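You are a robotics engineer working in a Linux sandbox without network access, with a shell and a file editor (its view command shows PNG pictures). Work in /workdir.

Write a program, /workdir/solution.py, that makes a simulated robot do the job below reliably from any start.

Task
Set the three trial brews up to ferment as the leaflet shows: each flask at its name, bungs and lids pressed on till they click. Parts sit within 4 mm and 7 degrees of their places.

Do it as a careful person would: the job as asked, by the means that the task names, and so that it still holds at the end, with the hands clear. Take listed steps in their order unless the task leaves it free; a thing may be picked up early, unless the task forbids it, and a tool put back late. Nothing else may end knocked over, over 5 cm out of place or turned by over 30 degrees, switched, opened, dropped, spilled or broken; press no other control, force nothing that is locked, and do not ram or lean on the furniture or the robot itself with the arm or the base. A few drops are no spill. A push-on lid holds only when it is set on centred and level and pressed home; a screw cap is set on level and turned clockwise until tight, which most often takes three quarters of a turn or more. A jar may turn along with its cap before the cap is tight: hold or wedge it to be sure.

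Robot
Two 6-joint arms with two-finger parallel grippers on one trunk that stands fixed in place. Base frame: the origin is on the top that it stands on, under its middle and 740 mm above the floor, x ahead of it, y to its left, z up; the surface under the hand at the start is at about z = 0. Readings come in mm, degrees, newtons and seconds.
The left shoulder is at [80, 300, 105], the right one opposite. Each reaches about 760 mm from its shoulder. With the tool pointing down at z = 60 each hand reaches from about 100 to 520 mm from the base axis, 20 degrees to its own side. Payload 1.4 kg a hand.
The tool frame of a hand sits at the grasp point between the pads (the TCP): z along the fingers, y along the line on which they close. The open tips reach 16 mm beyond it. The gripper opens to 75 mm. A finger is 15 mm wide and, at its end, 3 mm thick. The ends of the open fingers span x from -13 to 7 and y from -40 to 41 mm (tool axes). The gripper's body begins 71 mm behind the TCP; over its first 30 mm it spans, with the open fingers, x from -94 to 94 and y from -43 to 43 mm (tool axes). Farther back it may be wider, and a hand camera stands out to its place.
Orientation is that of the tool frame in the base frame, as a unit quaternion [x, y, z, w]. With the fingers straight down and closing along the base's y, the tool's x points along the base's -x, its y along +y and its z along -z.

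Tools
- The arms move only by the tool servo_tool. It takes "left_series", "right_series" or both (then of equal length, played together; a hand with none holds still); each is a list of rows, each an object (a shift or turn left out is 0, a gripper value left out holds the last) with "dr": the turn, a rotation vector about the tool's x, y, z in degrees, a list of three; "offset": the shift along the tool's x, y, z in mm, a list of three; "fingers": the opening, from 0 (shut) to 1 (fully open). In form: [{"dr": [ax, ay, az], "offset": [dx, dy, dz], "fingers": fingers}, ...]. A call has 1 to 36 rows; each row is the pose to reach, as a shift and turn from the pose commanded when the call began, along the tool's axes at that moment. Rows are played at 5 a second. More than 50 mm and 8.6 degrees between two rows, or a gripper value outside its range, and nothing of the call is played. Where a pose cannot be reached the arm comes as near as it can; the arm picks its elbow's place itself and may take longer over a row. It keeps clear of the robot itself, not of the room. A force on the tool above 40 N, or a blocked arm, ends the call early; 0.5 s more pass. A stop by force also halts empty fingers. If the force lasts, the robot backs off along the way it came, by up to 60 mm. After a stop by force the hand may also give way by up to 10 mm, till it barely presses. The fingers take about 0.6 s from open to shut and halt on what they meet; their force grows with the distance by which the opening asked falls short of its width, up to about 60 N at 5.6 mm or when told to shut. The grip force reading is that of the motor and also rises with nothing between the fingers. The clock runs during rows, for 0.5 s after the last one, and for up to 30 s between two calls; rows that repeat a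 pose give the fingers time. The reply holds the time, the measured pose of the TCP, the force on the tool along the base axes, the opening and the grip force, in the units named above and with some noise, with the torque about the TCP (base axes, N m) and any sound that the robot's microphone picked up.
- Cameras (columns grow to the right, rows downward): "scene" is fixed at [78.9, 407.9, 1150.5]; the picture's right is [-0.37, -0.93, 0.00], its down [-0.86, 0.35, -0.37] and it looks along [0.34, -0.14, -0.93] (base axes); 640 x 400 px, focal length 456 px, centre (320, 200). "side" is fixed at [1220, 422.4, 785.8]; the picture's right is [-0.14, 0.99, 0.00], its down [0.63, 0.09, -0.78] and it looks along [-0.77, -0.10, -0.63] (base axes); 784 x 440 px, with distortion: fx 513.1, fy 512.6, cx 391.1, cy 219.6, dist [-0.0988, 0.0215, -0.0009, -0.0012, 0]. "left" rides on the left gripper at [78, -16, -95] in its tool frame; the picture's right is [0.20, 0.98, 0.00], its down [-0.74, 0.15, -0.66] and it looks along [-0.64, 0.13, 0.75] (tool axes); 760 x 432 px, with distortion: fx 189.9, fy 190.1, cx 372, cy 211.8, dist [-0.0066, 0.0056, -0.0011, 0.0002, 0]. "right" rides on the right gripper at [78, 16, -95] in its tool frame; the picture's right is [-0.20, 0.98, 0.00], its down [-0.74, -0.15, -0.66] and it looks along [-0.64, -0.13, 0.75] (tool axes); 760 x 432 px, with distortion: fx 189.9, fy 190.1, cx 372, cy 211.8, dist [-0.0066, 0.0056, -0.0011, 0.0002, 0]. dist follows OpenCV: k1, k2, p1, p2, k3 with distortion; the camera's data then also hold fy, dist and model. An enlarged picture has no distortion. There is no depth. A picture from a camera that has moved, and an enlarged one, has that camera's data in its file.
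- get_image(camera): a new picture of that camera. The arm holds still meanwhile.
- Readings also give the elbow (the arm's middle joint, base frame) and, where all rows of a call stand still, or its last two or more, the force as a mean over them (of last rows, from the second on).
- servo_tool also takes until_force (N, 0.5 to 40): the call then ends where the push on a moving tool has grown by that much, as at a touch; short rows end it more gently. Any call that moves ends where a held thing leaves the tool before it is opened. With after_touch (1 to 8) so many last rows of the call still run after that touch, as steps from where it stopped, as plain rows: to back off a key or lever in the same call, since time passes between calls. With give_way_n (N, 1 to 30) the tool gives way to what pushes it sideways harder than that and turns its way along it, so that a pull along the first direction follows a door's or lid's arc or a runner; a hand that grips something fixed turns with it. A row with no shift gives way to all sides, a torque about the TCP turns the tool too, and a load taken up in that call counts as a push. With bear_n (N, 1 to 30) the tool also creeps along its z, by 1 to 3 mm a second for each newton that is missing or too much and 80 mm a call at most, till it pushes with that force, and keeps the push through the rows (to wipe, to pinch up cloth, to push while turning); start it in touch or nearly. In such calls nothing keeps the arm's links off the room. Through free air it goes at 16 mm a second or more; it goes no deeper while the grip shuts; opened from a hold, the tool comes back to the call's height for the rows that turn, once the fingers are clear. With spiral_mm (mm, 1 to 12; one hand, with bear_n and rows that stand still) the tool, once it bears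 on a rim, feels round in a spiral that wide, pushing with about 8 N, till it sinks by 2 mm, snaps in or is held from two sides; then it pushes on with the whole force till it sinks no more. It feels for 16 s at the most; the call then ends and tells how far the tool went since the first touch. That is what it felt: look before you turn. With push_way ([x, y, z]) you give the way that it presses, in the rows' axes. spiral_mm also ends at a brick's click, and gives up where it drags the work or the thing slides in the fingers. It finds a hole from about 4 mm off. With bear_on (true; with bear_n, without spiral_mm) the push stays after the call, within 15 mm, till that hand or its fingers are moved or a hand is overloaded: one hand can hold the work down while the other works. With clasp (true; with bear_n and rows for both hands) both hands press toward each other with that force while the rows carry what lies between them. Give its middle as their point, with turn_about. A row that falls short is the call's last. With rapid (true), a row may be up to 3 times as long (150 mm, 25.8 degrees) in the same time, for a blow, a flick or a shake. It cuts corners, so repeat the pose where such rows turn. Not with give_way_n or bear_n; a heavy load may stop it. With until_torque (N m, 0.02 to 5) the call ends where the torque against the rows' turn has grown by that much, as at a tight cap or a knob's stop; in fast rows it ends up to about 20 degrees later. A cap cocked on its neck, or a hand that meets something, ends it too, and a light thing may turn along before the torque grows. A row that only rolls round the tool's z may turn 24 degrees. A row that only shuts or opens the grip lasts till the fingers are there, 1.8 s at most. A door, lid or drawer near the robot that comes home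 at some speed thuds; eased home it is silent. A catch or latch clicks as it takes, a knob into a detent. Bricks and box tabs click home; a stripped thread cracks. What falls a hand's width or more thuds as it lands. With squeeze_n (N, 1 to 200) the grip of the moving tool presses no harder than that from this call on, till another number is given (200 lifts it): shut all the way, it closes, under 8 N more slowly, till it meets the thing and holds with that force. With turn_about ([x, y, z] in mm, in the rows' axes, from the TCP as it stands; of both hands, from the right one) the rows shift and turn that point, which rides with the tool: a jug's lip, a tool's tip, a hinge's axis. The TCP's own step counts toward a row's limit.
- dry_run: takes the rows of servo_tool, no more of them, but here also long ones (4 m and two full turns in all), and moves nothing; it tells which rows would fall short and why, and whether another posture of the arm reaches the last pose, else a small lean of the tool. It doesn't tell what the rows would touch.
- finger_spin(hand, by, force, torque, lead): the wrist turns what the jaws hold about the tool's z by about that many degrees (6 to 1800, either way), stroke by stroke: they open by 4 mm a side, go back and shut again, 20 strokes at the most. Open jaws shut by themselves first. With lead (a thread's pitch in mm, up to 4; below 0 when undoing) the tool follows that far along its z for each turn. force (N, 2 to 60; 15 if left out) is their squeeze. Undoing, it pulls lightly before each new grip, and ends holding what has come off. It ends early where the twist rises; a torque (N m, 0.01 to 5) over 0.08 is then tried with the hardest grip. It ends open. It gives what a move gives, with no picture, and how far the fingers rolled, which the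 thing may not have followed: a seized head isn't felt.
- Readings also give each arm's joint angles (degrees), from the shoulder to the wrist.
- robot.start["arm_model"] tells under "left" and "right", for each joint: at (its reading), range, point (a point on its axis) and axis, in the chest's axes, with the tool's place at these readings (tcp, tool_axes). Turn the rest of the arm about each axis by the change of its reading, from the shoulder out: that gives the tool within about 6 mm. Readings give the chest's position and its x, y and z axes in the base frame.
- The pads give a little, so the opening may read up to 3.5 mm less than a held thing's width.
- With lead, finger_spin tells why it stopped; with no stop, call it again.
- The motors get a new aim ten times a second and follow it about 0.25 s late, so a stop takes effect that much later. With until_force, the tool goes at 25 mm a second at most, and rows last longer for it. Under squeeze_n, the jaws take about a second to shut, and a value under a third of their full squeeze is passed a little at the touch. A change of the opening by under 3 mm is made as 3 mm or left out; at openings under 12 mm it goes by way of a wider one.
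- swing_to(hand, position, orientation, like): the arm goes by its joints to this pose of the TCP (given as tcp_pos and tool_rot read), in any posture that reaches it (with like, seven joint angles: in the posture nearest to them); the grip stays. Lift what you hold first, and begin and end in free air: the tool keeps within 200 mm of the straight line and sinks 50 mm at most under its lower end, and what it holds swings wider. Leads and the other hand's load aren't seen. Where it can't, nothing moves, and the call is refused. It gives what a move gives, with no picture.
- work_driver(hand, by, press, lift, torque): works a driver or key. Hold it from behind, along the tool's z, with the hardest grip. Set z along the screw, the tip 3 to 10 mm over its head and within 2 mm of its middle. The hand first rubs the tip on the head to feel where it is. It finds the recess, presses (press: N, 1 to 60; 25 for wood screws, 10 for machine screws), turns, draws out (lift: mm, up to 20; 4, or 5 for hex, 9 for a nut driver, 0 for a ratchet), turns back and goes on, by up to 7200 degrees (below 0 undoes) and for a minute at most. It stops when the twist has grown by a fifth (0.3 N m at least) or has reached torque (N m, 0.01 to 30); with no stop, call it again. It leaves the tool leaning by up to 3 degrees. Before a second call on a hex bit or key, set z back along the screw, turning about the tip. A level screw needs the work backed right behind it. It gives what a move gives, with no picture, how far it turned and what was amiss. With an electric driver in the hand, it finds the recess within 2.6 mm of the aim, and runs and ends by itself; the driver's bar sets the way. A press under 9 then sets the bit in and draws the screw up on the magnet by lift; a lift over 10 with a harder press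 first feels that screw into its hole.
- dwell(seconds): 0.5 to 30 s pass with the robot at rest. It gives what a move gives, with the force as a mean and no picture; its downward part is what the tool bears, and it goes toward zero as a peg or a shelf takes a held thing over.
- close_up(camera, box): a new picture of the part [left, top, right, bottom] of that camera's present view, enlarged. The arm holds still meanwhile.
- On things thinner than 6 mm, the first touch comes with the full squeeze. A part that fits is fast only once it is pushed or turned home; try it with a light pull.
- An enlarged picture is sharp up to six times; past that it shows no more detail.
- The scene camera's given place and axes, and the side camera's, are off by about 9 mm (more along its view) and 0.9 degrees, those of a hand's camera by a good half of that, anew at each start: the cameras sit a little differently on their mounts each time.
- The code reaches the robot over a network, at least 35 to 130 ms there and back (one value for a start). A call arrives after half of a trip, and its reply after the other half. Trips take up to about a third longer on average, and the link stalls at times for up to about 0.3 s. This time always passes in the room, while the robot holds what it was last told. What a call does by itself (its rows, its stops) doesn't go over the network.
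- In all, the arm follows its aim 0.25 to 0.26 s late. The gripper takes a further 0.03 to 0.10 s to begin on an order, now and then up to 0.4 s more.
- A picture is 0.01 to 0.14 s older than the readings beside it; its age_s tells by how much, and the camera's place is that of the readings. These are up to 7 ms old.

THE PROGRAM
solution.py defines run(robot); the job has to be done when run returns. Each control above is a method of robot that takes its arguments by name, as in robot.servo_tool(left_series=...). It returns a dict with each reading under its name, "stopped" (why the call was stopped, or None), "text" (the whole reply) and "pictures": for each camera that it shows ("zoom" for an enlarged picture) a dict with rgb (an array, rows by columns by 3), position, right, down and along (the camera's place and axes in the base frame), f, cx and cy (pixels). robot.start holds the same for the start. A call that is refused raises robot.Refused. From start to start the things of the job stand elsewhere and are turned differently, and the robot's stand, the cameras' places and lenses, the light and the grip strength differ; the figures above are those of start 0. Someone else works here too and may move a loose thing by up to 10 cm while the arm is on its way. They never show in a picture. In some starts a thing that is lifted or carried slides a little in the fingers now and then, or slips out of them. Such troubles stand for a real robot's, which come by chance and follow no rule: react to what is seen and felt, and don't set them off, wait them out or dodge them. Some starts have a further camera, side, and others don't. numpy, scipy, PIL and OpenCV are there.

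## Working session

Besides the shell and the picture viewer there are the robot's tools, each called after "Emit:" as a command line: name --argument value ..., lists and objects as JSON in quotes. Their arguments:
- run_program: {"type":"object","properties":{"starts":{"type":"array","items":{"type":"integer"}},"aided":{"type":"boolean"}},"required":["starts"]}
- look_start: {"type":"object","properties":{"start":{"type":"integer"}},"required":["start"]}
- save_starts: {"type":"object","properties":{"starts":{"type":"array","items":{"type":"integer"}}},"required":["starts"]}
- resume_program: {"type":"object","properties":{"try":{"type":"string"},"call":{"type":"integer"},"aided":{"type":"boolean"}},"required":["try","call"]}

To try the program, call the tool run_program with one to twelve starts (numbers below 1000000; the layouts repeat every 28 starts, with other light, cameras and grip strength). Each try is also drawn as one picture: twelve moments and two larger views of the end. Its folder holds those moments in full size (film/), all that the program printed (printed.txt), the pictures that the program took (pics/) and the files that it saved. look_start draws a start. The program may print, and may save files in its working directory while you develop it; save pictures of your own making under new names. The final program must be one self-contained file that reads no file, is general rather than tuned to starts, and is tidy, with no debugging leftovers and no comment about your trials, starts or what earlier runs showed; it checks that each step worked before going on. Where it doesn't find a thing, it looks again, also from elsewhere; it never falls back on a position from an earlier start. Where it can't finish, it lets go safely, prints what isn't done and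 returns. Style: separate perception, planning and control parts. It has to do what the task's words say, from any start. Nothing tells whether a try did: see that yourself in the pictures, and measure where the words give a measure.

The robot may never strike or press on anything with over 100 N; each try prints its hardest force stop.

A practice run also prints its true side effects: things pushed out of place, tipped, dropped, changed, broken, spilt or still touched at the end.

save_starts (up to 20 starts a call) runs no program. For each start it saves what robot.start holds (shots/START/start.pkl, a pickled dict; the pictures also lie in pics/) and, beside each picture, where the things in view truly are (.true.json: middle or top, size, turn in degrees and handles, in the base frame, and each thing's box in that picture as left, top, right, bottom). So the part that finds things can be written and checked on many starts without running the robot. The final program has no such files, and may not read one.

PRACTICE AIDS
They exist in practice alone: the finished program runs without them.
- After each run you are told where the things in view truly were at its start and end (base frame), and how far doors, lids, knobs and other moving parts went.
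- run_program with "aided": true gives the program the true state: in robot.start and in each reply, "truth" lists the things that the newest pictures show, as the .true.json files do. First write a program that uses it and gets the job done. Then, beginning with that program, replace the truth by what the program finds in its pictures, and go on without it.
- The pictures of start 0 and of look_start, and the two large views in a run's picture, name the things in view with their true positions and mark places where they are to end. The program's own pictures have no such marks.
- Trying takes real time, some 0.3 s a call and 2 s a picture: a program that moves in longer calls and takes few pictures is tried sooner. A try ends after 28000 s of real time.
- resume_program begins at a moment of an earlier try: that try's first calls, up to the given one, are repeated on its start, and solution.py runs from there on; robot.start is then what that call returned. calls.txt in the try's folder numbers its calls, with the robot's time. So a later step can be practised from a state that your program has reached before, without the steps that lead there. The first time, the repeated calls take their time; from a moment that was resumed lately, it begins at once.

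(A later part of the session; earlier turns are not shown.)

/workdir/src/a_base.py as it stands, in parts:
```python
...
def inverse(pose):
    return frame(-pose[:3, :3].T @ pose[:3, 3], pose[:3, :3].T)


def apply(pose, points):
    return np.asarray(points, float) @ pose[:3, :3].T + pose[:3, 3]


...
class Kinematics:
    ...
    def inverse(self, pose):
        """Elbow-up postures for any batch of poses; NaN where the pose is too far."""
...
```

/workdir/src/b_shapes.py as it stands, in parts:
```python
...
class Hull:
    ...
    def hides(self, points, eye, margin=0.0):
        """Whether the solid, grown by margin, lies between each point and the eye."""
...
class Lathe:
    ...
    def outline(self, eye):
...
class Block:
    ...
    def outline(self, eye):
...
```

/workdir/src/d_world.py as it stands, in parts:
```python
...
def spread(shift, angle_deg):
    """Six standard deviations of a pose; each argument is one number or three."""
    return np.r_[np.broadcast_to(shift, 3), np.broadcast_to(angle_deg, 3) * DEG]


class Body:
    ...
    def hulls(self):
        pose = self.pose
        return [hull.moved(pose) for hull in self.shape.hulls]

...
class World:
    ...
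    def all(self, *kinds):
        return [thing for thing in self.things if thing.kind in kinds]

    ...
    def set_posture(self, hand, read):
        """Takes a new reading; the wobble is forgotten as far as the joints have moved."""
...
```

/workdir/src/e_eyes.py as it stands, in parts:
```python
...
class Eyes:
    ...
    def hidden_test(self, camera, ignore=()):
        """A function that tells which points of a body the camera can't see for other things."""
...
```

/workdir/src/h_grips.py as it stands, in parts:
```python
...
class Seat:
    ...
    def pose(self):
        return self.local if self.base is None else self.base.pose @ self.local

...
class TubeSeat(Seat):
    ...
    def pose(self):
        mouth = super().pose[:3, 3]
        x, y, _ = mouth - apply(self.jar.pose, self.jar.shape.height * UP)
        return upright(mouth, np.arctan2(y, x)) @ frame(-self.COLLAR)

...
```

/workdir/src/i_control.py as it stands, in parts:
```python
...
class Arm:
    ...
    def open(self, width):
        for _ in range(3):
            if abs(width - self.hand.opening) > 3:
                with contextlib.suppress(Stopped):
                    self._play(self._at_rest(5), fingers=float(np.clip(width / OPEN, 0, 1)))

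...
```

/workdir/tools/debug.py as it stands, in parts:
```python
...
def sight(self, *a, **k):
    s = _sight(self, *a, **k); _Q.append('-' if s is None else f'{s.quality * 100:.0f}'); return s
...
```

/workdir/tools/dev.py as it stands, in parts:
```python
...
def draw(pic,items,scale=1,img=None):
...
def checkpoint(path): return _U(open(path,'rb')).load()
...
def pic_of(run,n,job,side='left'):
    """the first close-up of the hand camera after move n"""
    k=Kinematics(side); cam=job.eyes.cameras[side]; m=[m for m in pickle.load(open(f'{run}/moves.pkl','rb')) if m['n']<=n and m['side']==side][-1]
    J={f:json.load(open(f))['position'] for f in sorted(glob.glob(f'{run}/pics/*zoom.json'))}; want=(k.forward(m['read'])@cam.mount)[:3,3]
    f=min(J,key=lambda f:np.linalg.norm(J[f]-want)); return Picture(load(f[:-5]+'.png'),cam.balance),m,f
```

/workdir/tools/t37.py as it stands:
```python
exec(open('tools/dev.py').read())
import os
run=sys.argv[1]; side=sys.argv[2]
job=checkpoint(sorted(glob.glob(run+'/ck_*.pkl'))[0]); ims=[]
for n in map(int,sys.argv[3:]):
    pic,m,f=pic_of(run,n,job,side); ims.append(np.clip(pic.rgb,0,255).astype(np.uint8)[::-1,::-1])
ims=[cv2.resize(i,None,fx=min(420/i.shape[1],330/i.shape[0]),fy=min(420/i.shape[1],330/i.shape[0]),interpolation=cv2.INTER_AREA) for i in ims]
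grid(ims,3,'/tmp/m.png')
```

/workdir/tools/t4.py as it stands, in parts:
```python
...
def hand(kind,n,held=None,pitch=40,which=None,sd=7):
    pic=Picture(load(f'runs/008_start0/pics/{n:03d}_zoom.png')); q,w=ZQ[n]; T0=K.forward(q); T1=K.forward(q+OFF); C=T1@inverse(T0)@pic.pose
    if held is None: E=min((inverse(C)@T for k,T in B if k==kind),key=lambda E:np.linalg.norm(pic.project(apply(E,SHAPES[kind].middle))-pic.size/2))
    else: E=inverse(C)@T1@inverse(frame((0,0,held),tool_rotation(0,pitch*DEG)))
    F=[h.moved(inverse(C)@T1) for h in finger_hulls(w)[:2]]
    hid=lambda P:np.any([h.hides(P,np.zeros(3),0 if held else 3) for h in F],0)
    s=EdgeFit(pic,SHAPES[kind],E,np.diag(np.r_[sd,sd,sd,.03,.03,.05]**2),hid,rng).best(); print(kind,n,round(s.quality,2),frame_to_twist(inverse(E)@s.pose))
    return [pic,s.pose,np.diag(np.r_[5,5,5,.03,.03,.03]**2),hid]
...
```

```bash
cd /workdir; python3 tools/t37.py runs/058_start38 left 722 725 728 738 741 744;  awk '/^ *\[612 t691\] put/{b=1} b' runs/058_start44/log.txt | head -36 | cut -c1-130 | grep -v round
```

```text
 [612 t691] put L on cup
  leaving 0.88 h5/p51
  [618] left cup 80/80, float 63/67 off [ 2.9  0.9 68. ] tilt [-0.2  0. ] w 19.6
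  [619] come_in miss [ 2.3  0.7 -3.6] z 274.8
  [620] left cup 80/80, float 66/63 off [ 2.4  1.2 58.5] tilt [0.1 0. ] w 19.6
  [621] come_in miss [-1.7 -0.  -0.1] z 274.8
  [622] left cup 76/76, float 63/69 off [-1.5  0.2 58.8] tilt [-0.3  0. ] w 19.6
  [623] come_in miss [-0.3 -0.8 -0.6] z 270.5
  [624] left cup 80/80, float 71/70 off [ 0.3 -0.4 54.3] tilt [-0.2  0. ] w 19.6
  [624 t706] _lower L on cup h5/p51
   [625] glide miss [ 1.   0.3 -0.4] z 260.7
   [626] left cup 83/83, float 56/- off [ 1.4  0.3 44.6] tilt [ 0. -0.] w 19.6
   [627] glide miss [ 1.6  0.1 -0.8] z 251.7
   [628] left cup 82/82, float NO -/- off [ 1.9  0.5 35.1] tilt [ 0.  -0.2] w 19.6
  [628 t710] _let_go L on cup h5/p51
   [629] bear 0.0 [538.6 373.6 250.9] F [-2.1, -0.2, -1.7]
  true [('flask', [538, 370, 86], -177, 0), ('k cup', [539, 371, 195], -68, 2), ('float', [541, 371, 203], -23, 2), (' bung', [538
 [632 t717] confirm L float on cup
  !! 633 ['heard: thud']
  [633] glide miss [ 2.9 -0.5 -2.1] z 278.3
 [633 t720] park L 1.22
 [635] scene cup NO 2/9 at [0.4 0.3 5.9] tilt 0.2
 float seen None
 [635 t724] park L -0.52
 [637] scene cup NO 2/9 at [0.4 0.3 5.9] tilt 0.2
 float seen None
 [637 t728] park L 0.44
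 [639] scene cup NO 2/9 at [0.4 0.3 5.9] tilt 0.2
 float seen None
 [639 t732] park L 1.92
 [641] scene cup NO 1/9 at [0.4 0.3 5.9] tilt 0.2
 float seen None
== checkpoint 641 placed 11 real 1511 wait 1445
```

View /tmp/m.png

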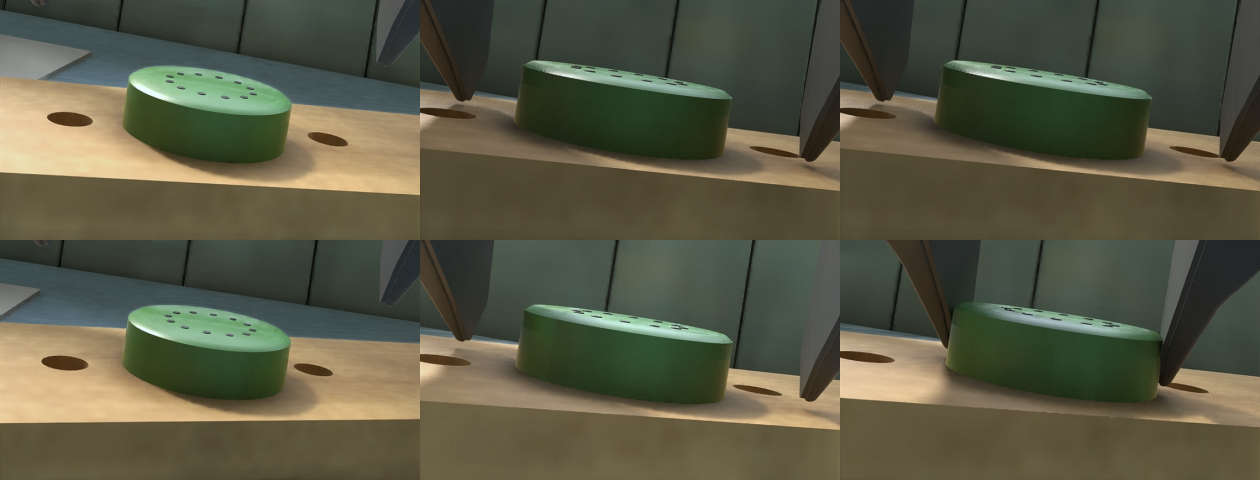

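```bash
cd /workdir; python3 tools/t37.py runs/058_start44 left 624 626 628;  awk '/^ *\[597 t669\] take/{b=1} b' runs/058_start44/log.txt | head -14 | cut -c1-130 | grep -v round; sed -n '629,633p' runs/058_start44/calls.txt; grep -n "holder\|FLOAT_SEAT\|def hides" -A0 src/b_shapes.py; sed -n '/^def holder_shape/,/^def /p;/def hides/,/^$/p;/^def cup_shape/,/^def /p;/^def float_shape/,/^def /p;/^FINGER/,/^$/p' src/b_shapes.py
```

```text
 [597 t669] take L float h-83/p50
  [603] left float 94/93 at [211.4 150.9   0.3] tilt 0.0
  [604] glide miss [-0.4 -1.2 -1.4] z 41.1
  [605] come_in miss [ 0.8  0.2 -1.1] z 31.1
  [606] left float 56/57 at [211.3 150.8   0.3] tilt 0.0
  [607] come_in miss [ 0.7 -0.6 -0.2] z 31.9
  [608] left float 60/60 at [211.2 150.8   0.3] tilt 0.1
  [609] shut 19.6 16.3
  [610] left float 93/91 at [17.7 -0.1 22.7] tilt 0.4 w 19.6
  [611] glide miss [-0.3  0.2 -2.5] z 55.9
  [612] left float 94/94 at [17.7 -0.1 22.7] tilt 0.5 w 19.6
629 712.1 s servo_tool
630 713.7 s servo_tool
631 715.2 s servo_tool
632 716.8 s servo_tool
633 719.6 s servo_tool
78:    def hides(self, points, eye, margin=0.0):
--
278:FLOAT_SEAT = (0, 0, 35)
--
325:    "holder": Shape([Block((200, 70, 32), "wood"),
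    def hides(self, points, eye, margin=0.0):
        """Whether the solid, grown by margin, lies between each point and the eye."""
        start = self.planes[:, :3] @ eye + self.planes[:, 3] - margin
        slope = (points - eye) @ self.planes[:, :3].T
        cut = -start / np.where(np.abs(slope) < 1e-9, 1e-9, slope)
        enter = np.where(slope < 0, cut, 0).max(1)
        leave = np.where(slope >= 0, cut, 1).min(1)
        return enter < leave

FINGER_PARTS = (((7, 2.5, 16), (-6, 2.5, 16), (7, 6.5, -12), (-32, 4, -12)),
                ((7, 6.5, -12), (-32, 4, -12), (7, 28, -68), (-50, 28, -68), (-100, 20, -68), (-100, 14, -62)))
FINGER_HULLS = [(s, Hull([(x, s * y, z) for x, thick, z in part for y in (0, thick)]))
                for s in (-1, 1) for part in FINGER_PARTS]
GRIPPER_BODY = box_hull((-100, -56, -105), (6, 56, -68))
LINK_BALLS = ([(1, (0, 0, z), 44) for z in range(44, 221, 44)] + [(1, (0, 0, 264), 56)]
              + [(2, (x, 0, min(x, 60)), 42) for x in range(35, 246, 35)]
              + [(3, (x, 0, z), 44) for x, z in ((0, -10), (0, -45), (0, -74), (35, -45), (60, -70))]
              + [(5, (0, 0, z), 42) for z in (-25, -50)])
MAST = [round_hull([(50, 0), (50, 25), (40, 90)]),
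        Hull([(x + dx, y, z) for x, z in ((3, 80), (-170, 600)) for dx in (-22, 22) for y in (-22, 22)])]
```

View /tmp/m.png

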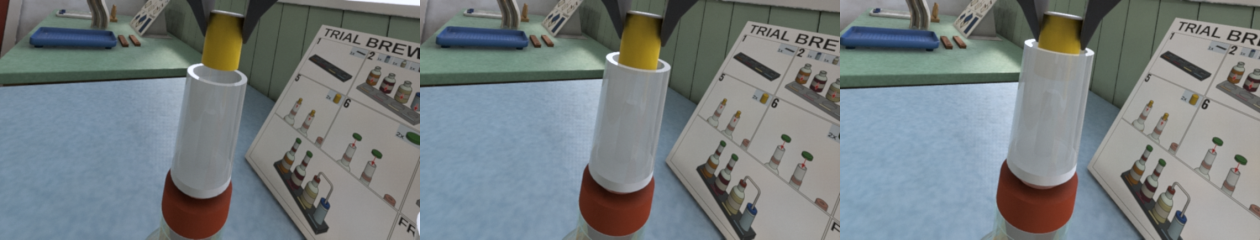

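```bash
cd /workdir; sed -n '268,350p' src/b_shapes.py; cat src/f_find.py
```

```text
        plain = self.shape.outline(np.linalg.solve(self.matrix, eye))
        return Outline(plain.points @ self.matrix, plain.tangents @ self.matrix, plain.inward @ self.matrix,
                       plain.inner, plain.outer, plain.seen)


BREWS = ("cider", "plum", "ginger")
VESSELS = BREWS + ("water",)
WELLS = {"cider": (-145, 6, 8), "plum": (-40, 6, 8), "ginger": (65, 6, 8), "water": (155, 6, 8)}
STAND_TOP = 24.0
CUP_SEATS = ((-75, 0, 10), (-5, 0, 10))
FLOAT_SEAT = (0, 0, 35)
TUBE_SEAT = (70, 0, 5)
TUBE_SPAN = 90.0


def flask_shape(liquid):
    return Shape([Lathe([(0, 0, liquid, ""), (33, 0, liquid, ""), (34.5, 3, liquid, ""), (34.5, 16, liquid, "|"),
                         (34.5, 32, liquid, ""), (36.25, 39.5, "paper", "o|"), (36.25, 75.9, liquid, "o"),
                         (34.5, 84, liquid, "|"), (34.5, 105.5, "any", "o"), (34.5, 110, "any", "|"),
                         (18, 127, "any", "o|"), (18, 151, "any", ""), (19.2, 151, "any", "|"),
                         (19.2, 155, "any", "o"), (14.4, 155, "any", "o"), (14.4, 130, "any", "")])],
                 [round_hull([(36, 0), (36, 109), (18, 127)]), round_hull([(18, 127), (19, 155)])])


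def stand_shape():
    pieces = [Block((400, 110, STAND_TOP), "dark")]
    for name, (x, _, _) in WELLS.items():
        pieces += [Patch((x, -43.6, STAND_TOP), (35.1, 8.2), name), Patch((x, 50, STAND_TOP), (34.2, 3.6), name)]
    return Shape(pieces, [box_hull((-200, -55, 0), (200, 55, STAND_TOP))])


def leaflet_shape():
    card = Block((420, 193, 265), "paper", top_width=6)
    return Shape([card], [card.hull])


SHAPES = {
    "stand": stand_shape(),
    **{name: flask_shape(name) for name in BREWS},
    "water": Shape([Lathe([(0, 0, "any", ""), (25.1, 0, "any", ""), (25.1, 8, "any", "|"), (25.1, 92, "any", ""),
                           (25.1, 104, "blue", ""), (26, 104, "blue", "o|"), (26, 115, "blue", "o"),
                           (10.4, 115, "blue", "o"), (8, 112.6, "blue", "")])],
                   [round_hull([(26, 0), (26, 115)])]),
    "bung": Shape([Lathe([(0, 0, "red", ""), (11.8, 0, "red", "o|"), (13.8, 7.5, "red", "|"), (13.8, 16, "red", ""),
                          (19, 16, "red", "o|"), (19, 28, "red", "o"), (6.6, 28, "red", "o"), (5.2, 26.6, "red", "")],
                         step=2.5)],
                  [round_hull([(12, 0), (14, 16)]), round_hull([(19, 16), (19, 28)])]),
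    "float": Shape([Lathe([(0, 0, "yellow", ""), (10.5, 0, "yellow", "o|"), (10.5, 29, "yellow", "o"),
                           (0, 30.2, "yellow", "")], step=2.0)],
                   [round_hull([(10.5, 0), (10.5, 30)])]),
    "lid": Shape([Lathe([(0, 0, "green", ""), (21.3, 0, "green", "o|"), (21.3, 11.5, "green", "o"),
                         (0, 11.5, "green", "")], step=2.5)],
                 [round_hull([(21.3, 0), (21.3, 11.5)])]),
    "cup": Shape([Lathe([(0, 0, "white", ""), (3.2, 0, "white", "o|"), (4.8, 3.5, "white", "|"), (4.8, 22, "white", ""),
                         (11, 22, "any", "|"), (17, 28, "white", "o|"), (17, 84, "white", "o"),
                         (14, 84, "white", "o"), (14, 30, "white", "")])],
                 [round_hull([(4.8, 0), (4.8, 22)]), round_hull([(11, 22), (17, 28), (17, 84)])]),
    "holder": Shape([Block((200, 70, 32), "wood"),
                     Lathe([(0, 32, "wood", ""), (11, 32, "wood", "|"), (11, 70, "wood", "o"), (6, 70, "wood", "")],
                           TUBE_SEAT[:2])],
                    [box_hull((-100, -35, 0), (100, 35, 32)), round_hull([(11, 32), (11, 70)], TUBE_SEAT[:2])]),
    "tube": Shape([Pipe(4.8, TUBE_SPAN, 161, 16.5, 122),
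                   Lathe([(0, 96, "white", ""), (3.2, 96, "white", "o|"), (4.8, 100, "white", "|"),
                          (4.8, 116, "white", ""), (8, 116, "white", "o|"), (8, 120, "white", "o"),
                          (4.8, 120, "white", "")], (TUBE_SPAN, 0))],
                  [round_hull([(5, 0), (5, 160)]), box_hull((-5, -5, 154), (TUBE_SPAN + 5, 5, 166)),
                   round_hull([(5, 96), (8, 118), (5, 160)], (TUBE_SPAN, 0))]),
    "leaflet": leaflet_shape(),
}


# ======================================================================================
# MODEL: the room that the robot takes
# ======================================================================================

def open_fingers_shape():
    """The open fingers' edges as the hand's own camera sees them."""
    outer = np.array([(7, 39.3, 15.4), (7.3, 43.9, -12.5), (8.8, 53, -36)])
    inner = np.array([(6.7, 37.2, 16), (-4.8, 37.3, 16.2), (-17.2, 37.4, 3.4), (-32.4, 38.2, -13.2)])
    strokes = [Stroke(line * (1, s, 1), (0, s * way, 0), "dark") for line, way in ((outer, -1), (inner, 1))
               for s in (-1, 1)]
    return Shape(strokes, [box_hull((-32, -53, -36), (10, 53, 16))])

# ======================================================================================
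# PERCEPTION: finding things whose place isn't known
# ======================================================================================

def rim(half_length, half_width, height):
    """Points round a level rectangle."""
    sides = [(x, s * half_width, height) for x in np.linspace(-half_length, half_length, 9) for s in (-1, 1)]
    ends = [(s * half_length, y, height) for y in np.linspace(-0.7, 0.7, 4) * half_width for s in (-1, 1)]
    return np.array(sides + ends)


class Marks:
    """Points in a thing that show its colour, and points just beside it. A round thing's x faces the camera."""

    def __init__(self, material, inside, beside, brightness=(0, 9), oblong=False, bench=0.8):
        """brightness: the least and the most, as a share of the bench's; bench: how much it counts beside it."""
        self.material, self.inside, self.beside = MATERIAL_INDEX[material], np.vstack(inside), np.vstack(beside)
        self.brightness, self.oblong, self.bench = brightness, oblong, bench
        self.radius = np.hypot(*self.inside[:, :2].T).max()


MARKS = {
    "leaflet": Marks("paper", [rim(203, 90, 4), rim(203, 45, 130), rim(203, 1, 257)],
                     [rim(222, 110, 0), rim(222, 50, 130), rim(210, 0, 282)], (0.4, 9), oblong=True, bench=0),
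    "stand": Marks("dark", [rim(192, 30, 20), rim(192, 52, 12)], [rim(216, 72, 12)], (0, 1.15), oblong=True),
    "holder": Marks("wood", [rim(92, 28, 24), rim(60, 28, 10)], [rim(118, 52, 16)], oblong=True),
    "water": Marks("blue", [ring(15, 114), ring(22, 112)], [ring(36, 110, 14)]),
    **{name: Marks(name, [ring(34, 98, 7, 0.4), ring(34, 88, 7, 0.4), ring(7, 152, 6)],
                   [ring(48, 10, 8, 0.5), ring(48, 115, 8, 0.5) * (-1, 1, 1)], (0.4 * (name != "plum"), 9), bench=0.9)
       for name in BREWS},
    "bung": Marks("red", [ring(10, 27), ring(16, 24)], [ring(29, 20, 14)]),
    "lid": Marks("green", [ring(7, 10), ring(17, 9)], [ring(29, 6, 14)]),
    "float": Marks("yellow", [ring(6, 8, 5), ring(6, 17, 5), ring(6, 26, 5)], [ring(21, 15, 14)]),
}


class Scan:
    """Looks through a whole picture for the colours of things that stand on the bench."""

    AREA = np.stack(np.meshgrid(np.arange(-150, 1050, 7.0), np.arange(-850, 950, 7.0), 0), -1)[:, :, 0]

    def __init__(self, eyes, camera, ignore=()):
        """Leaves out the robot, and the known things but for those to ignore."""
        self.picture, self.rng = eyes.take(camera), eyes.rng
        self.to_camera, self.eye = inverse(camera.pose), camera.pose[:3, 3]
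        self.smooth = cv2.GaussianBlur(self.picture.rgb, (0, 0), 0.6)
        self.bench = likeness(self.smooth, MATERIAL_INDEX["table"])
        brightness = self.smooth.sum(-1)
        self.brightness = brightness / np.median(brightness[self.bench >= min(0.9, self.bench.max())])
        self.covered = np.zeros(brightness.shape, np.uint8)
        hulls, balls = eyes.robot_parts(camera)
        ball = np.vstack([ring(1, 0), ring(0.7, 0.7), ring(0.7, -0.7)])
        for x, y, z, radius in balls:
            self.cover(apply(self.to_camera, radius * ball + (x, y, z)))
        for hull in hulls + [hull for thing in eyes.world.things if thing not in ignore for hull in thing.hulls()]:
            self.cover(apply(self.to_camera, hull.corners))
        self.area = self._bench_area()
        self.tree = KDTree(self.area[:, :2])

    def _bench_area(self):
        """The points of the grid that lie on the bench, in view and not at its very edge."""
        points = apply(self.to_camera, self.AREA)
        in_view = self.picture.contains(points)
        hue = chroma(self.picture.colours(self.picture.project(points), self.smooth))
        bare = in_view & (np.linalg.norm(hue - MATERIAL_CHROMA[MATERIAL_INDEX["table"]], axis=-1) < 0.04)
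        bare = cv2.morphologyEx(np.uint8(bare), cv2.MORPH_OPEN, np.ones((7, 7)), borderValue=0)
        _, labels, stats, _ = cv2.connectedComponentsWithStats(bare)
        sizes = stats[labels, cv2.CC_STAT_AREA] * bare
        bench = np.zeros_like(bare)
        if sizes.any():
            cv2.fillConvexPoly(bench, cv2.convexHull(cv2.findNonZero(np.uint8(sizes > 0.15 * sizes.max()))), 1)
        return self.AREA[in_view & (cv2.erode(bench, np.ones((5, 5))) > 0)]

    def cover(self, corners):
        """Leaves out a convex solid, given in the camera's axes."""
        if corners[:, 2].min() > 15:
            cv2.fillConvexPoly(self.covered, cv2.convexHull(np.int32(self.picture.project(corners).round())), 1)

    def _maps(self, marks):
        """For each pixel: how well it suits the thing, how well its surroundings, and whether it is seen."""
        own = likeness(self.smooth, marks.material) ** 2
        own *= (self.brightness > marks.brightness[0]) & (self.brightness < marks.brightness[1])
        maps = np.dstack([own, (1 - marks.bench * (1 - self.bench)) * (1 - own), np.ones_like(own)])
        maps[self.covered > 0] = maps[[0, -1]] = maps[:, [0, -1]] = 0
        return np.float32(maps)

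    def _sample(self, maps, points, spots):
        """The means of the maps over points, for each spot (x, y, yaw)."""
        placed = np.einsum("nij,mj->nmi", turn(2, spots[:, 2]), points) + spots[:, None] * (1, 1, 0)
        return self.picture.colours(self.picture.project(apply(self.to_camera, placed)), maps).mean(1)

    def _scores(self, maps, marks, spots):
        if not marks.oblong:
            spots[:, 2] = np.arctan2(self.eye[1] - spots[:, 1], self.eye[0] - spots[:, 0])
        inside, beside = self._sample(maps, marks.inside, spots), self._sample(maps, marks.beside, spots)
        scores = inside[:, 0] / (0.3 + 0.7 * inside[:, 2]) * beside[:, 1] / (0.2 + 0.8 * beside[:, 2])
        return scores * np.isfinite(self.tree.query(spots[:, :2], distance_upper_bound=0.4 * marks.radius + 8)[0])

    def candidates(self, kind, most):
        """The likeliest poses of a kind of thing, in the camera's axes and best first."""
        marks = MARKS[kind]
        maps = self._maps(marks)
        if not len(self.area):
            return []
        seeds = self.area[self._sample(maps, np.array([(0, 0, marks.inside[:, 2].mean())]), self.area)[:, 0] > 0.3]
        if not len(seeds):
            return []
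        scatter = np.array([0.3 * marks.radius + 3, 0.3 * marks.radius + 3, 0.5])
        spots = self.rng.choice(seeds, min(8 * len(seeds), 20000 if marks.oblong else 5000))
        spots[:, 2] = self.rng.uniform(0, np.pi, len(spots))
        spots += turn(2, spots[:, 2])[..., 0] * marks.radius * self.rng.uniform(-0.8, 0.8, (len(spots), 1))
        for shrink in (1, 0.6, 0.35, 0.2, 0.1, 0.05, 0):
            scores = self._scores(maps, marks, spots)
            leaders = self._apart(spots, scores, 0.5 * marks.radius + 10, 2 * most + 8)
            best, best_scores = spots[leaders], scores[leaders]
            spots = np.repeat(best, 150 if marks.oblong else 30, axis=0)
            spots = np.vstack([best, spots + shrink * scatter * self.rng.standard_normal(spots.shape)])
        return [self.to_camera @ upright((*best[k, :2], 0), best[k, 2])
                for k in self._apart(best, best_scores, marks.radius + 12, most) if best_scores[k] > 0.12]

    @staticmethod
    def _apart(spots, scores, apart, most):
        kept, scores = [], scores.copy()
        while len(kept) < most and scores.max() > -1:
            kept.append(int(scores.argmax()))
            scores[np.linalg.norm(spots[:, :2] - spots[kept[-1], :2], axis=1) < apart] = -2
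        return kept


class Finder:
    """Puts the things of the job into the world, and finds those again that have left their place."""

    COUNTS = {"stand": 1, "holder": 1, "bung": 3, "lid": 2, "float": 2, "water": 1, "leaflet": 1,
              "plum": 1, "cider": 1, "ginger": 1, "cup": 2, "tube": 1}
    ON_BENCH = spread((60, 60, 0.3), (0.1, 0.1, 30))

    def __init__(self, eyes):
        self.eyes, self.world = eyes, eyes.world

    def missing(self):
        return [kind for kind, count in self.COUNTS.items() if len(self.world.all(kind)) < count]

    def doubt_holder(self):
        """If what stands in the holder wasn't found, the holder may have been mistaken: it is forgotten."""
        if {"cup", "tube"} & set(self.missing()):
            self.world.things = [thing for thing in self.world.things if thing.root.kind != "holder"]

    def search(self, camera, least_view):
        """Adds those of the missing things of which the camera shows at least some share."""
        scan = Scan(self.eyes, camera)
        for kind in filter(self._wanted, self.COUNTS):
            for seen in scan.candidates(kind, self.COUNTS[kind] + 3):
                if not self._wanted(kind):
                    break
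                found, sighting = self._confirm(camera, kind, camera.pose @ seen, least_view)
                if found in self.missing():
                    thing = self.world.add(Body(found, frame()), self.ON_BENCH)
                    self.world.things.append(thing)
                    self._stand_at(thing, camera, sighting)
                    for hull in thing.shape.hulls:
                        scan.cover(apply(sighting.pose, hull.corners))
        if self.world.all("holder"):
            self._search_holder(camera, self.world.one("holder"))

    def _wanted(self, kind):
        """Whether to look for a kind's colour. From above, any flask may be as pale as the ginger beer."""
        return kind in MARKS and bool({kind, *BREWS * (kind == "ginger")} & set(self.missing()))

    def _colours(self, camera, picture, points, thing=None, ignore=()):
        """The colours of those points of a thing that nothing else hides."""
        shown = camera.sees(points) & ~self.eyes.hidden_test(camera, ignore)(thing, points)
        return picture.colours(picture.project(apply(inverse(camera.pose), points))[None])[0, shown]

    def _brew(self, camera, picture, pose, ignore):
        """What a flask holds. Glass and label are as pale as ginger beer, so that is the one with no strong colour."""
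        points = apply(pose, np.vstack([ring(r, z, 20) for r in (8, 20, 30) for z in range(15, 125, 5)]))
        colours = self._colours(camera, picture, points, ignore=ignore)
        counts = {name: np.sum(likeness(colours, MATERIAL_INDEX[name]) > 0.6) for name in BREWS}
        counts["ginger"] = 0.04 * len(colours)
        return max(counts, key=counts.get) if len(colours) > 0.3 * len(points) else None

    def _faded(self, camera, picture, thing):
        """Whether a thing's colour is missing where the picture should show it."""
        marks, pose = MARKS[thing.kind], thing.pose
        x, y, z = camera.pose[:3, 3] - pose[:3, 3]
        points = apply(pose if marks.oblong else upright(pose[:3, 3], np.arctan2(y, x)), marks.inside)
        colours = self._colours(camera, picture, points, thing)
        return (len(colours) > 0.6 * len(points) and marks.radius * picture.focal[0] > 2 * np.linalg.norm((x, y, z))
                and likeness(colours, marks.material).mean() < 0.35)

    def strayed(self, camera, picture):
        """The things on the bench that seem to have left their places."""
        return [thing for thing in self.world.things if thing.parent is None and thing.kind in MARKS
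                and thing.kind != "leaflet" and self._faded(camera, picture, thing)]

    def find_again(self, thing, camera):
        """Looks for a thing on the bench, beginning near where it was."""
        if thing.kind not in MARKS:
            return False
        riders = [other for other in self.world.things if thing in (other, other.root)]
        scan, looks = Scan(self.eyes, camera, riders), {thing.kind, "ginger" if thing.kind in BREWS else thing.kind}
        found = [camera.pose @ seen for kind in looks for seen in scan.candidates(kind, 4)]
        for pose in sorted(found, key=lambda pose: np.linalg.norm(pose[:2, 3] - thing.pose[:2, 3])):
            kind, sighting = self._confirm(camera, thing.kind, pose, 0.4, riders)
            if kind == thing.kind:
                self._stand_at(thing, camera, sighting)
                return True
        return False

    def _stand_at(self, thing, camera, sighting):
        pose = camera.pose @ sighting.pose
        self.world.reset(thing, upright(pose[:3, 3] * (1, 1, 0), yaw_of(pose)), None, self.ON_BENCH)
        self.eyes.believe(camera, thing, sighting)

    def _occupied(self, kind, pose, ignore=()):
        foot = apply(pose, SHAPES[kind].middle * (1, 1, 0) + (0, 0, 6))
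        return any(hull.distance(foot) < 0 for thing in self.world.things if thing not in ignore
                   and thing.kind != "leaflet" for hull in thing.hulls())

    def _fit(self, camera, picture, kind, pose, sigmas, ignore=()):
        hidden, view = self.eyes.hidden_test(camera, ignore), camera.pose
        return EdgeFit(picture, SHAPES[kind], inverse(view) @ pose, np.diag(sigmas ** 2),
                       lambda points: hidden(None, apply(view, points)), self.eyes.rng).best()

    def _confirm(self, camera, kind, pose, least_view, ignore=()):
        """What a close-up shows where a kind of thing seems to stand: its kind and sighting, or (None, None)."""
        slack = 4 + 0.1 * MARKS[kind].radius
        box = camera.box_round(apply(pose, SHAPES[kind].corners), 3 * slack)
        if (box is None or self._occupied(kind, pose, ignore)
                or self.eyes.in_view(camera, Body(kind, pose), ignore) < least_view):
            return None, None
        picture, sigmas = self.eyes.take(camera, box), spread((slack, slack, 10), (1.2, 1.2, 4))
        if kind in BREWS:
            kind = self._brew(camera, picture, pose, ignore)
            if kind is None:
                return None, None
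        fits = [self._fit(camera, picture, kind, pose @ upright((0, 0, 0), yaw), sigmas, ignore)
                for yaw in ((0, np.pi) if MARKS[kind].oblong else (0,))]
        fits = [(kind, sighting) for sighting in fits if sighting and sighting.quality > Eyes.GOOD
                and not self._occupied(kind, camera.pose @ sighting.pose, ignore)
                and (kind not in BREWS or kind == self._brew(camera, picture, camera.pose @ sighting.pose, ignore))]
        return max(fits, key=lambda fit: fit[1].quality, default=(None, None))

    def _search_holder(self, camera, holder):
        """The cups stand in their seats, and the tube in its socket, turned any way."""
        wanted = [("cup", [upright(seat)]) for seat in CUP_SEATS]
        wanted.append(("tube", [upright(TUBE_SEAT, yaw) for yaw in np.arange(12) * np.pi / 6]))
        for kind, guesses in wanted:
            if any(np.linalg.norm(thing.local[:3, 3] - guesses[0][:3, 3]) < 20 for thing in self.world.all(kind)):
                continue
            corners = np.concatenate([apply(holder.pose @ guess, SHAPES[kind].corners) for guess in guesses])
            picture = self.eyes.close_up(camera, [holder], corners)
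            if picture is None:
                continue
            fits = [self._fit(camera, picture, kind, holder.pose @ guess, spread(2.5, (1.5, 1.5, 12)))
                    for guess in guesses]
            best = max(filter(None, fits), key=lambda fit: fit.quality * min(fit.count, 70), default=None)
            if best is not None and best.quality > Eyes.GOOD:
                local = upright(guesses[0][:3, 3], yaw_of(inverse(holder.pose) @ camera.pose @ best.pose))
                thing = self.world.add(Body(kind, local, holder), spread((0.7, 0.7, 0.5), (1, 1, 5)))
                self.world.things.append(thing)
                self.eyes.believe(camera, thing, best)
```

```bash
cd /workdir; cat tools/dev.py | sed -n '1,60p'; sed -n '/^class EdgeFit/,$p' src/c_edges.py
```

```text
import sys,json,pickle,glob,time
exec(''.join(open(f).read() for f in sorted(glob.glob('/workdir/src/[a-y]_*.py'))))
np.set_printoptions(precision=2,suppress=True,linewidth=180)
def load(path):
    d=json.load(open(path[:-4]+'.json')); d['rgb']=cv2.imread(path)[:,:,::-1].copy(); return d
def draw(pic,items,scale=1,img=None):
    if img is None: img=cv2.resize(np.clip(pic.rgb,0,255).astype(np.uint8),None,fx=scale,fy=scale,interpolation=cv2.INTER_CUBIC)
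    for shape,pose,col in items:
        if getattr(shape,'pieces',1):
            o=shape.outline(inverse(pose)[:3,3]); P=apply(pose,o.points[o.seen])
        else: P=apply(pose,shape.corners)
        P=P[pic.contains(P)]
        for u in (pic.project(P)+.5)*scale-.5: cv2.circle(img,(int(u[0]*16),int(u[1]*16)),16 if getattr(shape,'pieces',1) else 64,col,-1,cv2.LINE_AA,4)
    return img
def grid(imgs,cols,path,w=None):
    if w: imgs=[cv2.resize(i,(w,int(i.shape[0]*w/i.shape[1])),interpolation=cv2.INTER_AREA) for i in imgs]
    H=max(i.shape[0] for i in imgs);W=max(i.shape[1] for i in imgs);rows=(len(imgs)+cols-1)//cols
    s=np.zeros((H*rows,W*cols,3),np.uint8)
    for k,i in enumerate(imgs): s[k//cols*H:k//cols*H+i.shape[0],k%cols*W:k%cols*W+i.shape[1]]=i
    cv2.imwrite(path,s[:,:,::-1])
KIND={'flask stand':'stand','cider flask':'cider','plum wine flask':'plum','ginger beer flask':'ginger','catch jar':'water','airlock cup':'cup','airlock float':'float','bored bung':'bung','airlock lid':'lid','airlock holder':'holder','blow-off tube':'tube','leaflet':'leaflet'}
def true_bodies(s):
    sys.path.insert(0,'/workdir/tools'); from truth import things
    out=[]
    for t in things(s):
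        k=KIND[t['name']]; y=t['yaw']*DEG; p=np.array([*t['centre'][:2],t['foot_top_z'][0]])
        if k=='tube': y+=np.pi; p=p-46.3*np.array([np.cos(y),np.sin(y),0])
        out.append((k,upright(p,y)))
    return out
class _U(pickle.Unpickler):
    def persistent_load(s, p): return None if p in ('robot','none') else SHAPES[p[6:]] if p[:6] == 'shape:' else globals()[p[6:]]
def checkpoint(path): return _U(open(path,'rb')).load()
def picture_at(run, job, side='left', which=-1):
    cam=job.eyes.cameras[side]; want=(cam.parent.kinematics.forward(cam.parent.read)@cam.mount)[:3,3]
    fs=[f for f in sorted(glob.glob(run+'/pics/*zoom.json')) if np.linalg.norm(json.load(open(f))['position']-want)<.4]
    return Picture(load(fs[which][:-5]+'.png'),cam.balance), fs
def pic_of(run,n,job,side='left'):
    """the first close-up of the hand camera after move n"""
    k=Kinematics(side); cam=job.eyes.cameras[side]; m=[m for m in pickle.load(open(f'{run}/moves.pkl','rb')) if m['n']<=n and m['side']==side][-1]
    J={f:json.load(open(f))['position'] for f in sorted(glob.glob(f'{run}/pics/*zoom.json'))}; want=(k.forward(m['read'])@cam.mount)[:3,3]
    f=min(J,key=lambda f:np.linalg.norm(J[f]-want)); return Picture(load(f[:-5]+'.png'),cam.balance),m,f
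class EdgeFit:
    """Looks for a shape near an expected pose, within that pose's covariance."""

    EVIDENCE = 40.0      # how many independent edge samples a thing is worth
    FEWEST = 14

    def __init__(self, picture, shape, expected, covariance, hidden, rng):
        """hidden(points) tells which points, in the camera's axes, lie behind something else."""
        self.picture, self.shape, self.expected, self.hidden, self.rng = picture, shape, expected, hidden, rng
        values, vectors = np.linalg.eigh(covariance)
        self.spread = vectors * np.sqrt(np.maximum(values, 1e-12))

    def pose_at(self, guess):
        return self.expected @ twist_to_frame(self.spread @ guess)

    def profiles(self, guess, widest):
        pose = self.pose_at(guess)
        outline = self.shape.outline(inverse(pose)[:3, 3])
        outline = outline.pick(outline.seen & self.picture.contains(apply(pose, outline.points)))
        if len(outline.points) >= self.FEWEST:
            outline = outline.pick(~self.hidden(apply(pose, outline.points)))
        if len(outline.points) < self.FEWEST:
            return None
        return Profiles(self.picture, outline, pose, self.spread, widest)

    def search(self, profiles):
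        """A few distinct guesses at which many edges meet."""
        effect = profiles.jacobian @ self.spread
        guesses = np.vstack([np.zeros(6), 1.3 * self.rng.standard_normal((3000, 6))])
        width = max(0.3 * np.median(profiles.sigma), profiles.grain)
        gram = effect.T @ effect / len(effect)
        while True:
            scores = self.EVIDENCE * profiles.scores(guesses @ effect.T, width) - 0.5 * (guesses ** 2).sum(1)
            leaders = self._distinct(guesses[np.argsort(-scores)[:300]], effect, width, 12)
            if width <= profiles.grain:
                return self._distinct(leaders, effect, 3 * width, 4)
            scatter = np.linalg.cholesky(np.linalg.inv(3 * gram / width ** 2 + 3 * np.eye(6)))
            guesses = np.repeat(leaders, 120, axis=0)
            guesses = np.vstack([leaders, guesses + self.rng.standard_normal(guesses.shape) @ scatter.T])
            width = max(0.6 * width, profiles.grain)

    @staticmethod
    def _distinct(guesses, effect, apart, most):
        moves, kept = guesses @ effect.T, []
        free = np.ones(len(guesses), bool)
        while free.any() and len(kept) < most:
            kept.append(int(np.argmax(free)))
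            free &= np.sqrt(((moves - moves[kept[-1]]) ** 2).mean(1)) > apart
        return guesses[kept]

    def refine(self, guess):
        """Pulls a guess onto the edges near it; gives its score and the sighting."""
        for widths in ((4, 3, 2), (2, 1.5, 1.2, 1.2)):
            profiles = self.profiles(guess, 16)
            if profiles is None:
                return -np.inf, None
            effect, origin = profiles.jacobian @ self.spread, guess
            noise = np.hypot(0.35, 0.12 * profiles.scale)
            for width in widths:
                offsets, found = profiles.nearest(effect @ (guess - origin), width * profiles.grain)
                weights = found * min(1, self.EVIDENCE / max(found.sum(), 1)) / noise ** 2
                gram = (effect.T * weights) @ effect
                guess = np.linalg.solve(gram + np.eye(6), (effect.T * weights) @ offsets + gram @ origin)
        information = (profiles.jacobian.T * weights) @ profiles.jacobian
        twist = np.linalg.lstsq(information, (profiles.jacobian.T * weights) @ offsets, rcond=1e-9)[0]
        score = self.EVIDENCE * np.log(0.15 + found).mean() - 0.5 * guess @ guess
        return score, Sighting(self.pose_at(origin), twist, information, found.mean(), len(found))

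    def best(self):
        profiles = self.profiles(np.zeros(6), 150)
        if profiles is None:
            return None
        return max((self.refine(guess) for guess in self.search(profiles)), key=lambda fit: fit[0])[1]
```

```bash
cd /workdir; cat > tools/t72.py <<'EOF'
exec(open('tools/dev.py').read())
run='runs/058_start38'; job=checkpoint(run+'/ck_717.pkl'); W=job.world; cam=job.eyes.cameras['left']; hand=W.hands['left']
lid=[t for t in W.all('lid') if t.parent and t.parent.kind=='holder'][0]
pic,m,f=pic_of(run,725,job); hand.command=m['cmds'][-1]; W.set_posture(hand,m['read']); hand.opening=68
eye=cam.pose[:3,3]; print('eye',eye,'lid',lid.pose[:3,3], apply(inverse(lid.pose),eye))
o=lid.shape.outline(apply(inverse(lid.pose),eye)); P=apply(lid.pose,o.points[o.seen]); print(len(o.points),len(P),job.eyes.hidden_test(cam)(lid,P).mean())
for t in W.things:
    for h in t.hulls():
        if t is not lid and h.hides(P,eye,1).any(): print(t.kind,h.hides(P,eye,1).mean(),h.hides(P,eye,-.3).mean())
s=job.eyes.sight(cam,pic,lid,slack=spread(3,2)); print(s and (s.quality,s.count))
cv2.imwrite('/tmp/m.png',draw(pic,[(lid.shape,inverse(cam.pose)@lid.pose,(255,0,0))]+([(lid.shape,s.pose,(0,0,255))] if s else []))[::-1,::-1,::-1])
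EOF
python3 tools/t72.py; sed -n '/^class Lathe/,/^class /p' src/b_shapes.py; sed -n '/^class Profiles/,/^class EdgeFit/p' src/c_edges.py; sed -n '/^MATERIALS/,/^class /p' src/b_shapes.py
```

```text
eye [260.93  18.88  49.72] lid [361.35 -59.01  31.46] [122.22 -34.45  18.96]
110 33 0.5757575757575758
holder 0.6363636363636364 0.5757575757575758
(np.float64(0.31859018860851657), 36)
class Lathe:
    """A turned shape. Each row is (radius, height, material of the face that follows, use).

    The rows run from the bottom outwards, up, and inwards. In use, "o" says that the ring at
    the row is a usable edge and "|" that the face after it has a usable silhouette.
    """

    def __init__(self, rows, centre=(0, 0), step=3.0):
        self.profile = np.array([row[:2] for row in rows], float)
        self.materials = [MATERIAL_INDEX[row[2]] for row in rows]
        self.uses = [row[3] for row in rows]
        self.centre = np.array([*centre, 0.0])
        self.counts = [int(np.clip(2 * np.pi * r / step, 16, 48)) for r in self.profile[:, 0]]
        lengths = np.linalg.norm(np.diff(self.profile, axis=0), axis=1)
        self.side_counts = np.clip(lengths / (0.6 * step), 2, 14).astype(int)

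    def outline(self, eye):
        eye = eye - self.centre
        along = unit(np.diff(self.profile, axis=0))
        parts = [self._ring(i, along, eye) for i, use in enumerate(self.uses) if "o" in use]
        parts += [self._sides(i, along[i], eye) for i, use in enumerate(self.uses) if "|" in use]
        out = Outline.join(parts)
        out.seen = out.seen & ~self._hides(out.points, eye)
        out.points = out.points + self.centre
        return out

    @staticmethod
    def _spun(vector, angles):
        return np.c_[vector[..., 0] * np.cos(angles), vector[..., 0] * np.sin(angles), vector[..., 1] + 0 * angles]

    def _ring(self, i, along, eye):
        angles = np.arange(self.counts[i]) * 2 * np.pi / self.counts[i]
        points = self._spun(self.profile[i], angles)
        sight = unit(eye - points)
        before, after = ((self._spun(np.array([along[k, 1], -along[k, 0]]), angles) * sight).sum(1)
                         for k in (i - 1, i))
        use_after = after > before
        inward = np.where(use_after[:, None], self._spun(along[i], angles), self._spun(-along[i - 1], angles))
        inner = np.where(use_after, self.materials[i], self.materials[i - 1])
        other = np.where(use_after, self.materials[i - 1], self.materials[i])
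        lesser = np.minimum(before, after)
        inner = np.where(np.maximum(before, after) < 0.5, ANY, inner)       # a face seen flat mirrors the room
        other = np.where(lesser < 0.5, SHEEN, other)
        seen = (np.maximum(before, after) > 0.15) & ((lesser < 0) | (lesser > 0.08))
        tangents = np.c_[-np.sin(angles), np.cos(angles), 0 * angles]
        return Outline(points, tangents, inward, inner, np.where(lesser > 0, other, ANY), seen)

    def _sides(self, i, along, eye):
        share = np.tile((np.arange(self.side_counts[i]) + 0.5) / self.side_counts[i], 2)
        spots = self.profile[i] + share[:, None] * (self.profile[i + 1] - self.profile[i])
        cosine = (spots[:, 0] + along[0] / along[1] * (eye[2] - spots[:, 1])) / max(np.hypot(*eye[:2]), 1e-6)
        hand = np.repeat([-1, 1], self.side_counts[i])
        angles = np.arctan2(eye[1], eye[0]) + hand * np.arccos(np.clip(cosine, -1, 1))
        inward = self._spun(np.array([-along[1], along[0]]), angles)
        return Outline(self._spun(spots, angles), self._spun(along, angles), inward,
                       self.materials[i], ANY, np.abs(cosine) < 0.9)

    def _hides(self, points, eye):
        outer = self.profile[:np.argmax(self.profile[:, 1]) + 1]
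        rays = points[:, None] + np.geomspace(1, 160, 36)[:, None] * unit(eye - points)[:, None]
        radius = np.interp(rays[..., 2], outer[:, 1] + 1e-6 * np.arange(len(outer)), outer[:, 0], 0, 0)
        return (np.hypot(rays[..., 0], rays[..., 1]) < radius - 0.4).any(1)


class Block:
class Profiles:
    """The edges that a picture has across each sample of an outline, and how the pose moves them."""

    def __init__(self, picture, outline, pose, spread, widest):
        """pose: the thing in the camera's axes; spread: a root of that pose's covariance."""
        points = apply(pose, outline.points)
        pixels = picture.project(points)
        slopes = np.stack([picture.project(points + 0.05 * axis) - pixels for axis in pose[:3, :3].T], -1) / 0.05
        tangents = unit(np.einsum("nij,nj->ni", slopes, outline.tangents))
        normals = tangents[:, ::-1] * (-1, 1)
        normals *= np.where(np.einsum("ni,nij,nj->n", normals, slopes, outline.inward) < 0, -1, 1)[:, None]
        shifts = np.einsum("ni,nij->nj", normals, slopes)
        self.pixels, self.normals = pixels, normals
        self.jacobian = np.c_[shifts, np.cross(outline.points, shifts)]
        self.scale = np.median(np.linalg.norm(slopes, 2, axis=(1, 2)))       # pixels per mm
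        self.sigma = np.linalg.norm(self.jacobian @ spread, axis=1)
        self.reach = int(np.clip(3.3 * np.percentile(self.sigma, 85) + 5, 6, widest))
        self.grain = float(np.clip(0.22 * self.scale, 0.7, 1.6))
        self._find_edges(picture, outline, tangents)

    def _find_edges(self, picture, outline, tangents):
        gap = int(round(2.2 * self.grain))
        steps = np.arange(-self.reach - gap, self.reach + gap + 1.0)
        lines = self.pixels[:, None] + steps[:, None] * self.normals[:, None]
        beside = np.linspace(-1, 1, 5) * np.clip(0.7 * self.scale, 1, 4)
        strips = np.mean([picture.colours(lines + b * tangents[:, None]) for b in beside], axis=0)
        slope = np.linalg.norm(gaussian_filter1d(strips, self.grain, axis=1, order=1), axis=2) * 2.5 * self.grain
        smooth = gaussian_filter1d(strips, 0.7 * self.grain, axis=1)
        inner, outer = smooth[:, 2 * gap:], smooth[:, :-2 * gap]
        count = slope.shape[1]
        left, middle, right = (slope[:, gap + k:count - gap + k] for k in (-1, 0, 1))
        peak = (middle > left) & (middle >= right) & (middle > 3)
        self.offsets = steps[gap:-gap] + np.where(peak, (left - right) / (2 * (left - 2 * middle + right) - 1e-6), 0)
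        own, other = outline.inner[:, None], outline.outer[:, None]
        suits = likeness(inner, own) * np.where(other == ANY, 1, 0.2 + 0.8 * likeness(outer, other))
        stands_out = np.where((other == ANY) & (MATERIAL_PALE[own] > 0.4) & (own != ANY),
                              1 - 0.75 * likeness(outer, own), 1)
        contrast = middle ** 2 / (middle ** 2 + np.where(own == ANY, 9.0, 12.0) ** 2)
        inside = ((lines[:, gap:-gap] > gap) & (lines[:, gap:-gap] < picture.size - 1 - gap)).all(-1)
        self.strength = peak * inside * contrast * suits * stands_out

    def scores(self, moves, width):
        """How well each row of edge shifts meets edges, judged at a width in pixels."""
        heat = np.zeros_like(self.strength)
        for k in range(-int(2.5 * width), int(2.5 * width) + 1):
            heat = np.maximum(heat, np.roll(self.strength, k, axis=1) * np.exp(-0.5 * (k / width) ** 2))
        heat[:, [0, -1]] = 0
        columns = np.clip(np.rint(moves).astype(int) + self.reach, 0, 2 * self.reach)
        return np.log(0.15 + heat)[np.arange(len(heat)), columns].mean(1)

    def nearest(self, moves, width):
        """The best edge near each shifted sample: its offset and its weight."""
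        weights = self.strength * np.exp(-0.5 * ((self.offsets - moves[:, None]) / width) ** 2)
        rows, best = np.arange(len(moves)), weights.argmax(1)
        return self.offsets[rows, best], weights[rows, best]


class Sighting:
    """A thing's pose in a camera's axes as the picture alone has it: pose, twist and information."""

    def __init__(self, pose, twist, information, quality, count):
        self.pose, self.twist, self.information = pose, twist, information
        self.quality, self.count = quality, count


class EdgeFit:
MATERIALS = {
    "any": ((128, 128, 128), 9.0, 1.0),
    "sheen": ((128, 128, 128), 9.0, 1.0),
    "table": ((135, 160, 178), 0.035, 0.3),
    "red": ((165, 62, 44), 0.06, 0.6),
    "yellow": ((210, 178, 42), 0.06, 0.45),
    "green": ((66, 138, 66), 0.05, 0.45),
    "blue": ((70, 108, 185), 0.05, 0.6),
    "cider": ((195, 128, 30), 0.06, 0.5),
    "plum": ((112, 32, 56), 0.07, 0.45),
    "ginger": ((192, 186, 138), 0.035, 0.5),
    "water": ((160, 192, 215), 0.04, 0.3),
    "paper": ((214, 208, 188), 0.035, 0.2),
    "white": ((192, 190, 185), 0.04, 0.0),
    "wood": ((178, 134, 76), 0.045, 0.6),
    "dark": ((78, 80, 84), 0.05, 0.0),
}
MATERIAL_INDEX = {name: i for i, name in enumerate(MATERIALS)}
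ANY, SHEEN = MATERIAL_INDEX["any"], MATERIAL_INDEX["sheen"]


class Outline:
```

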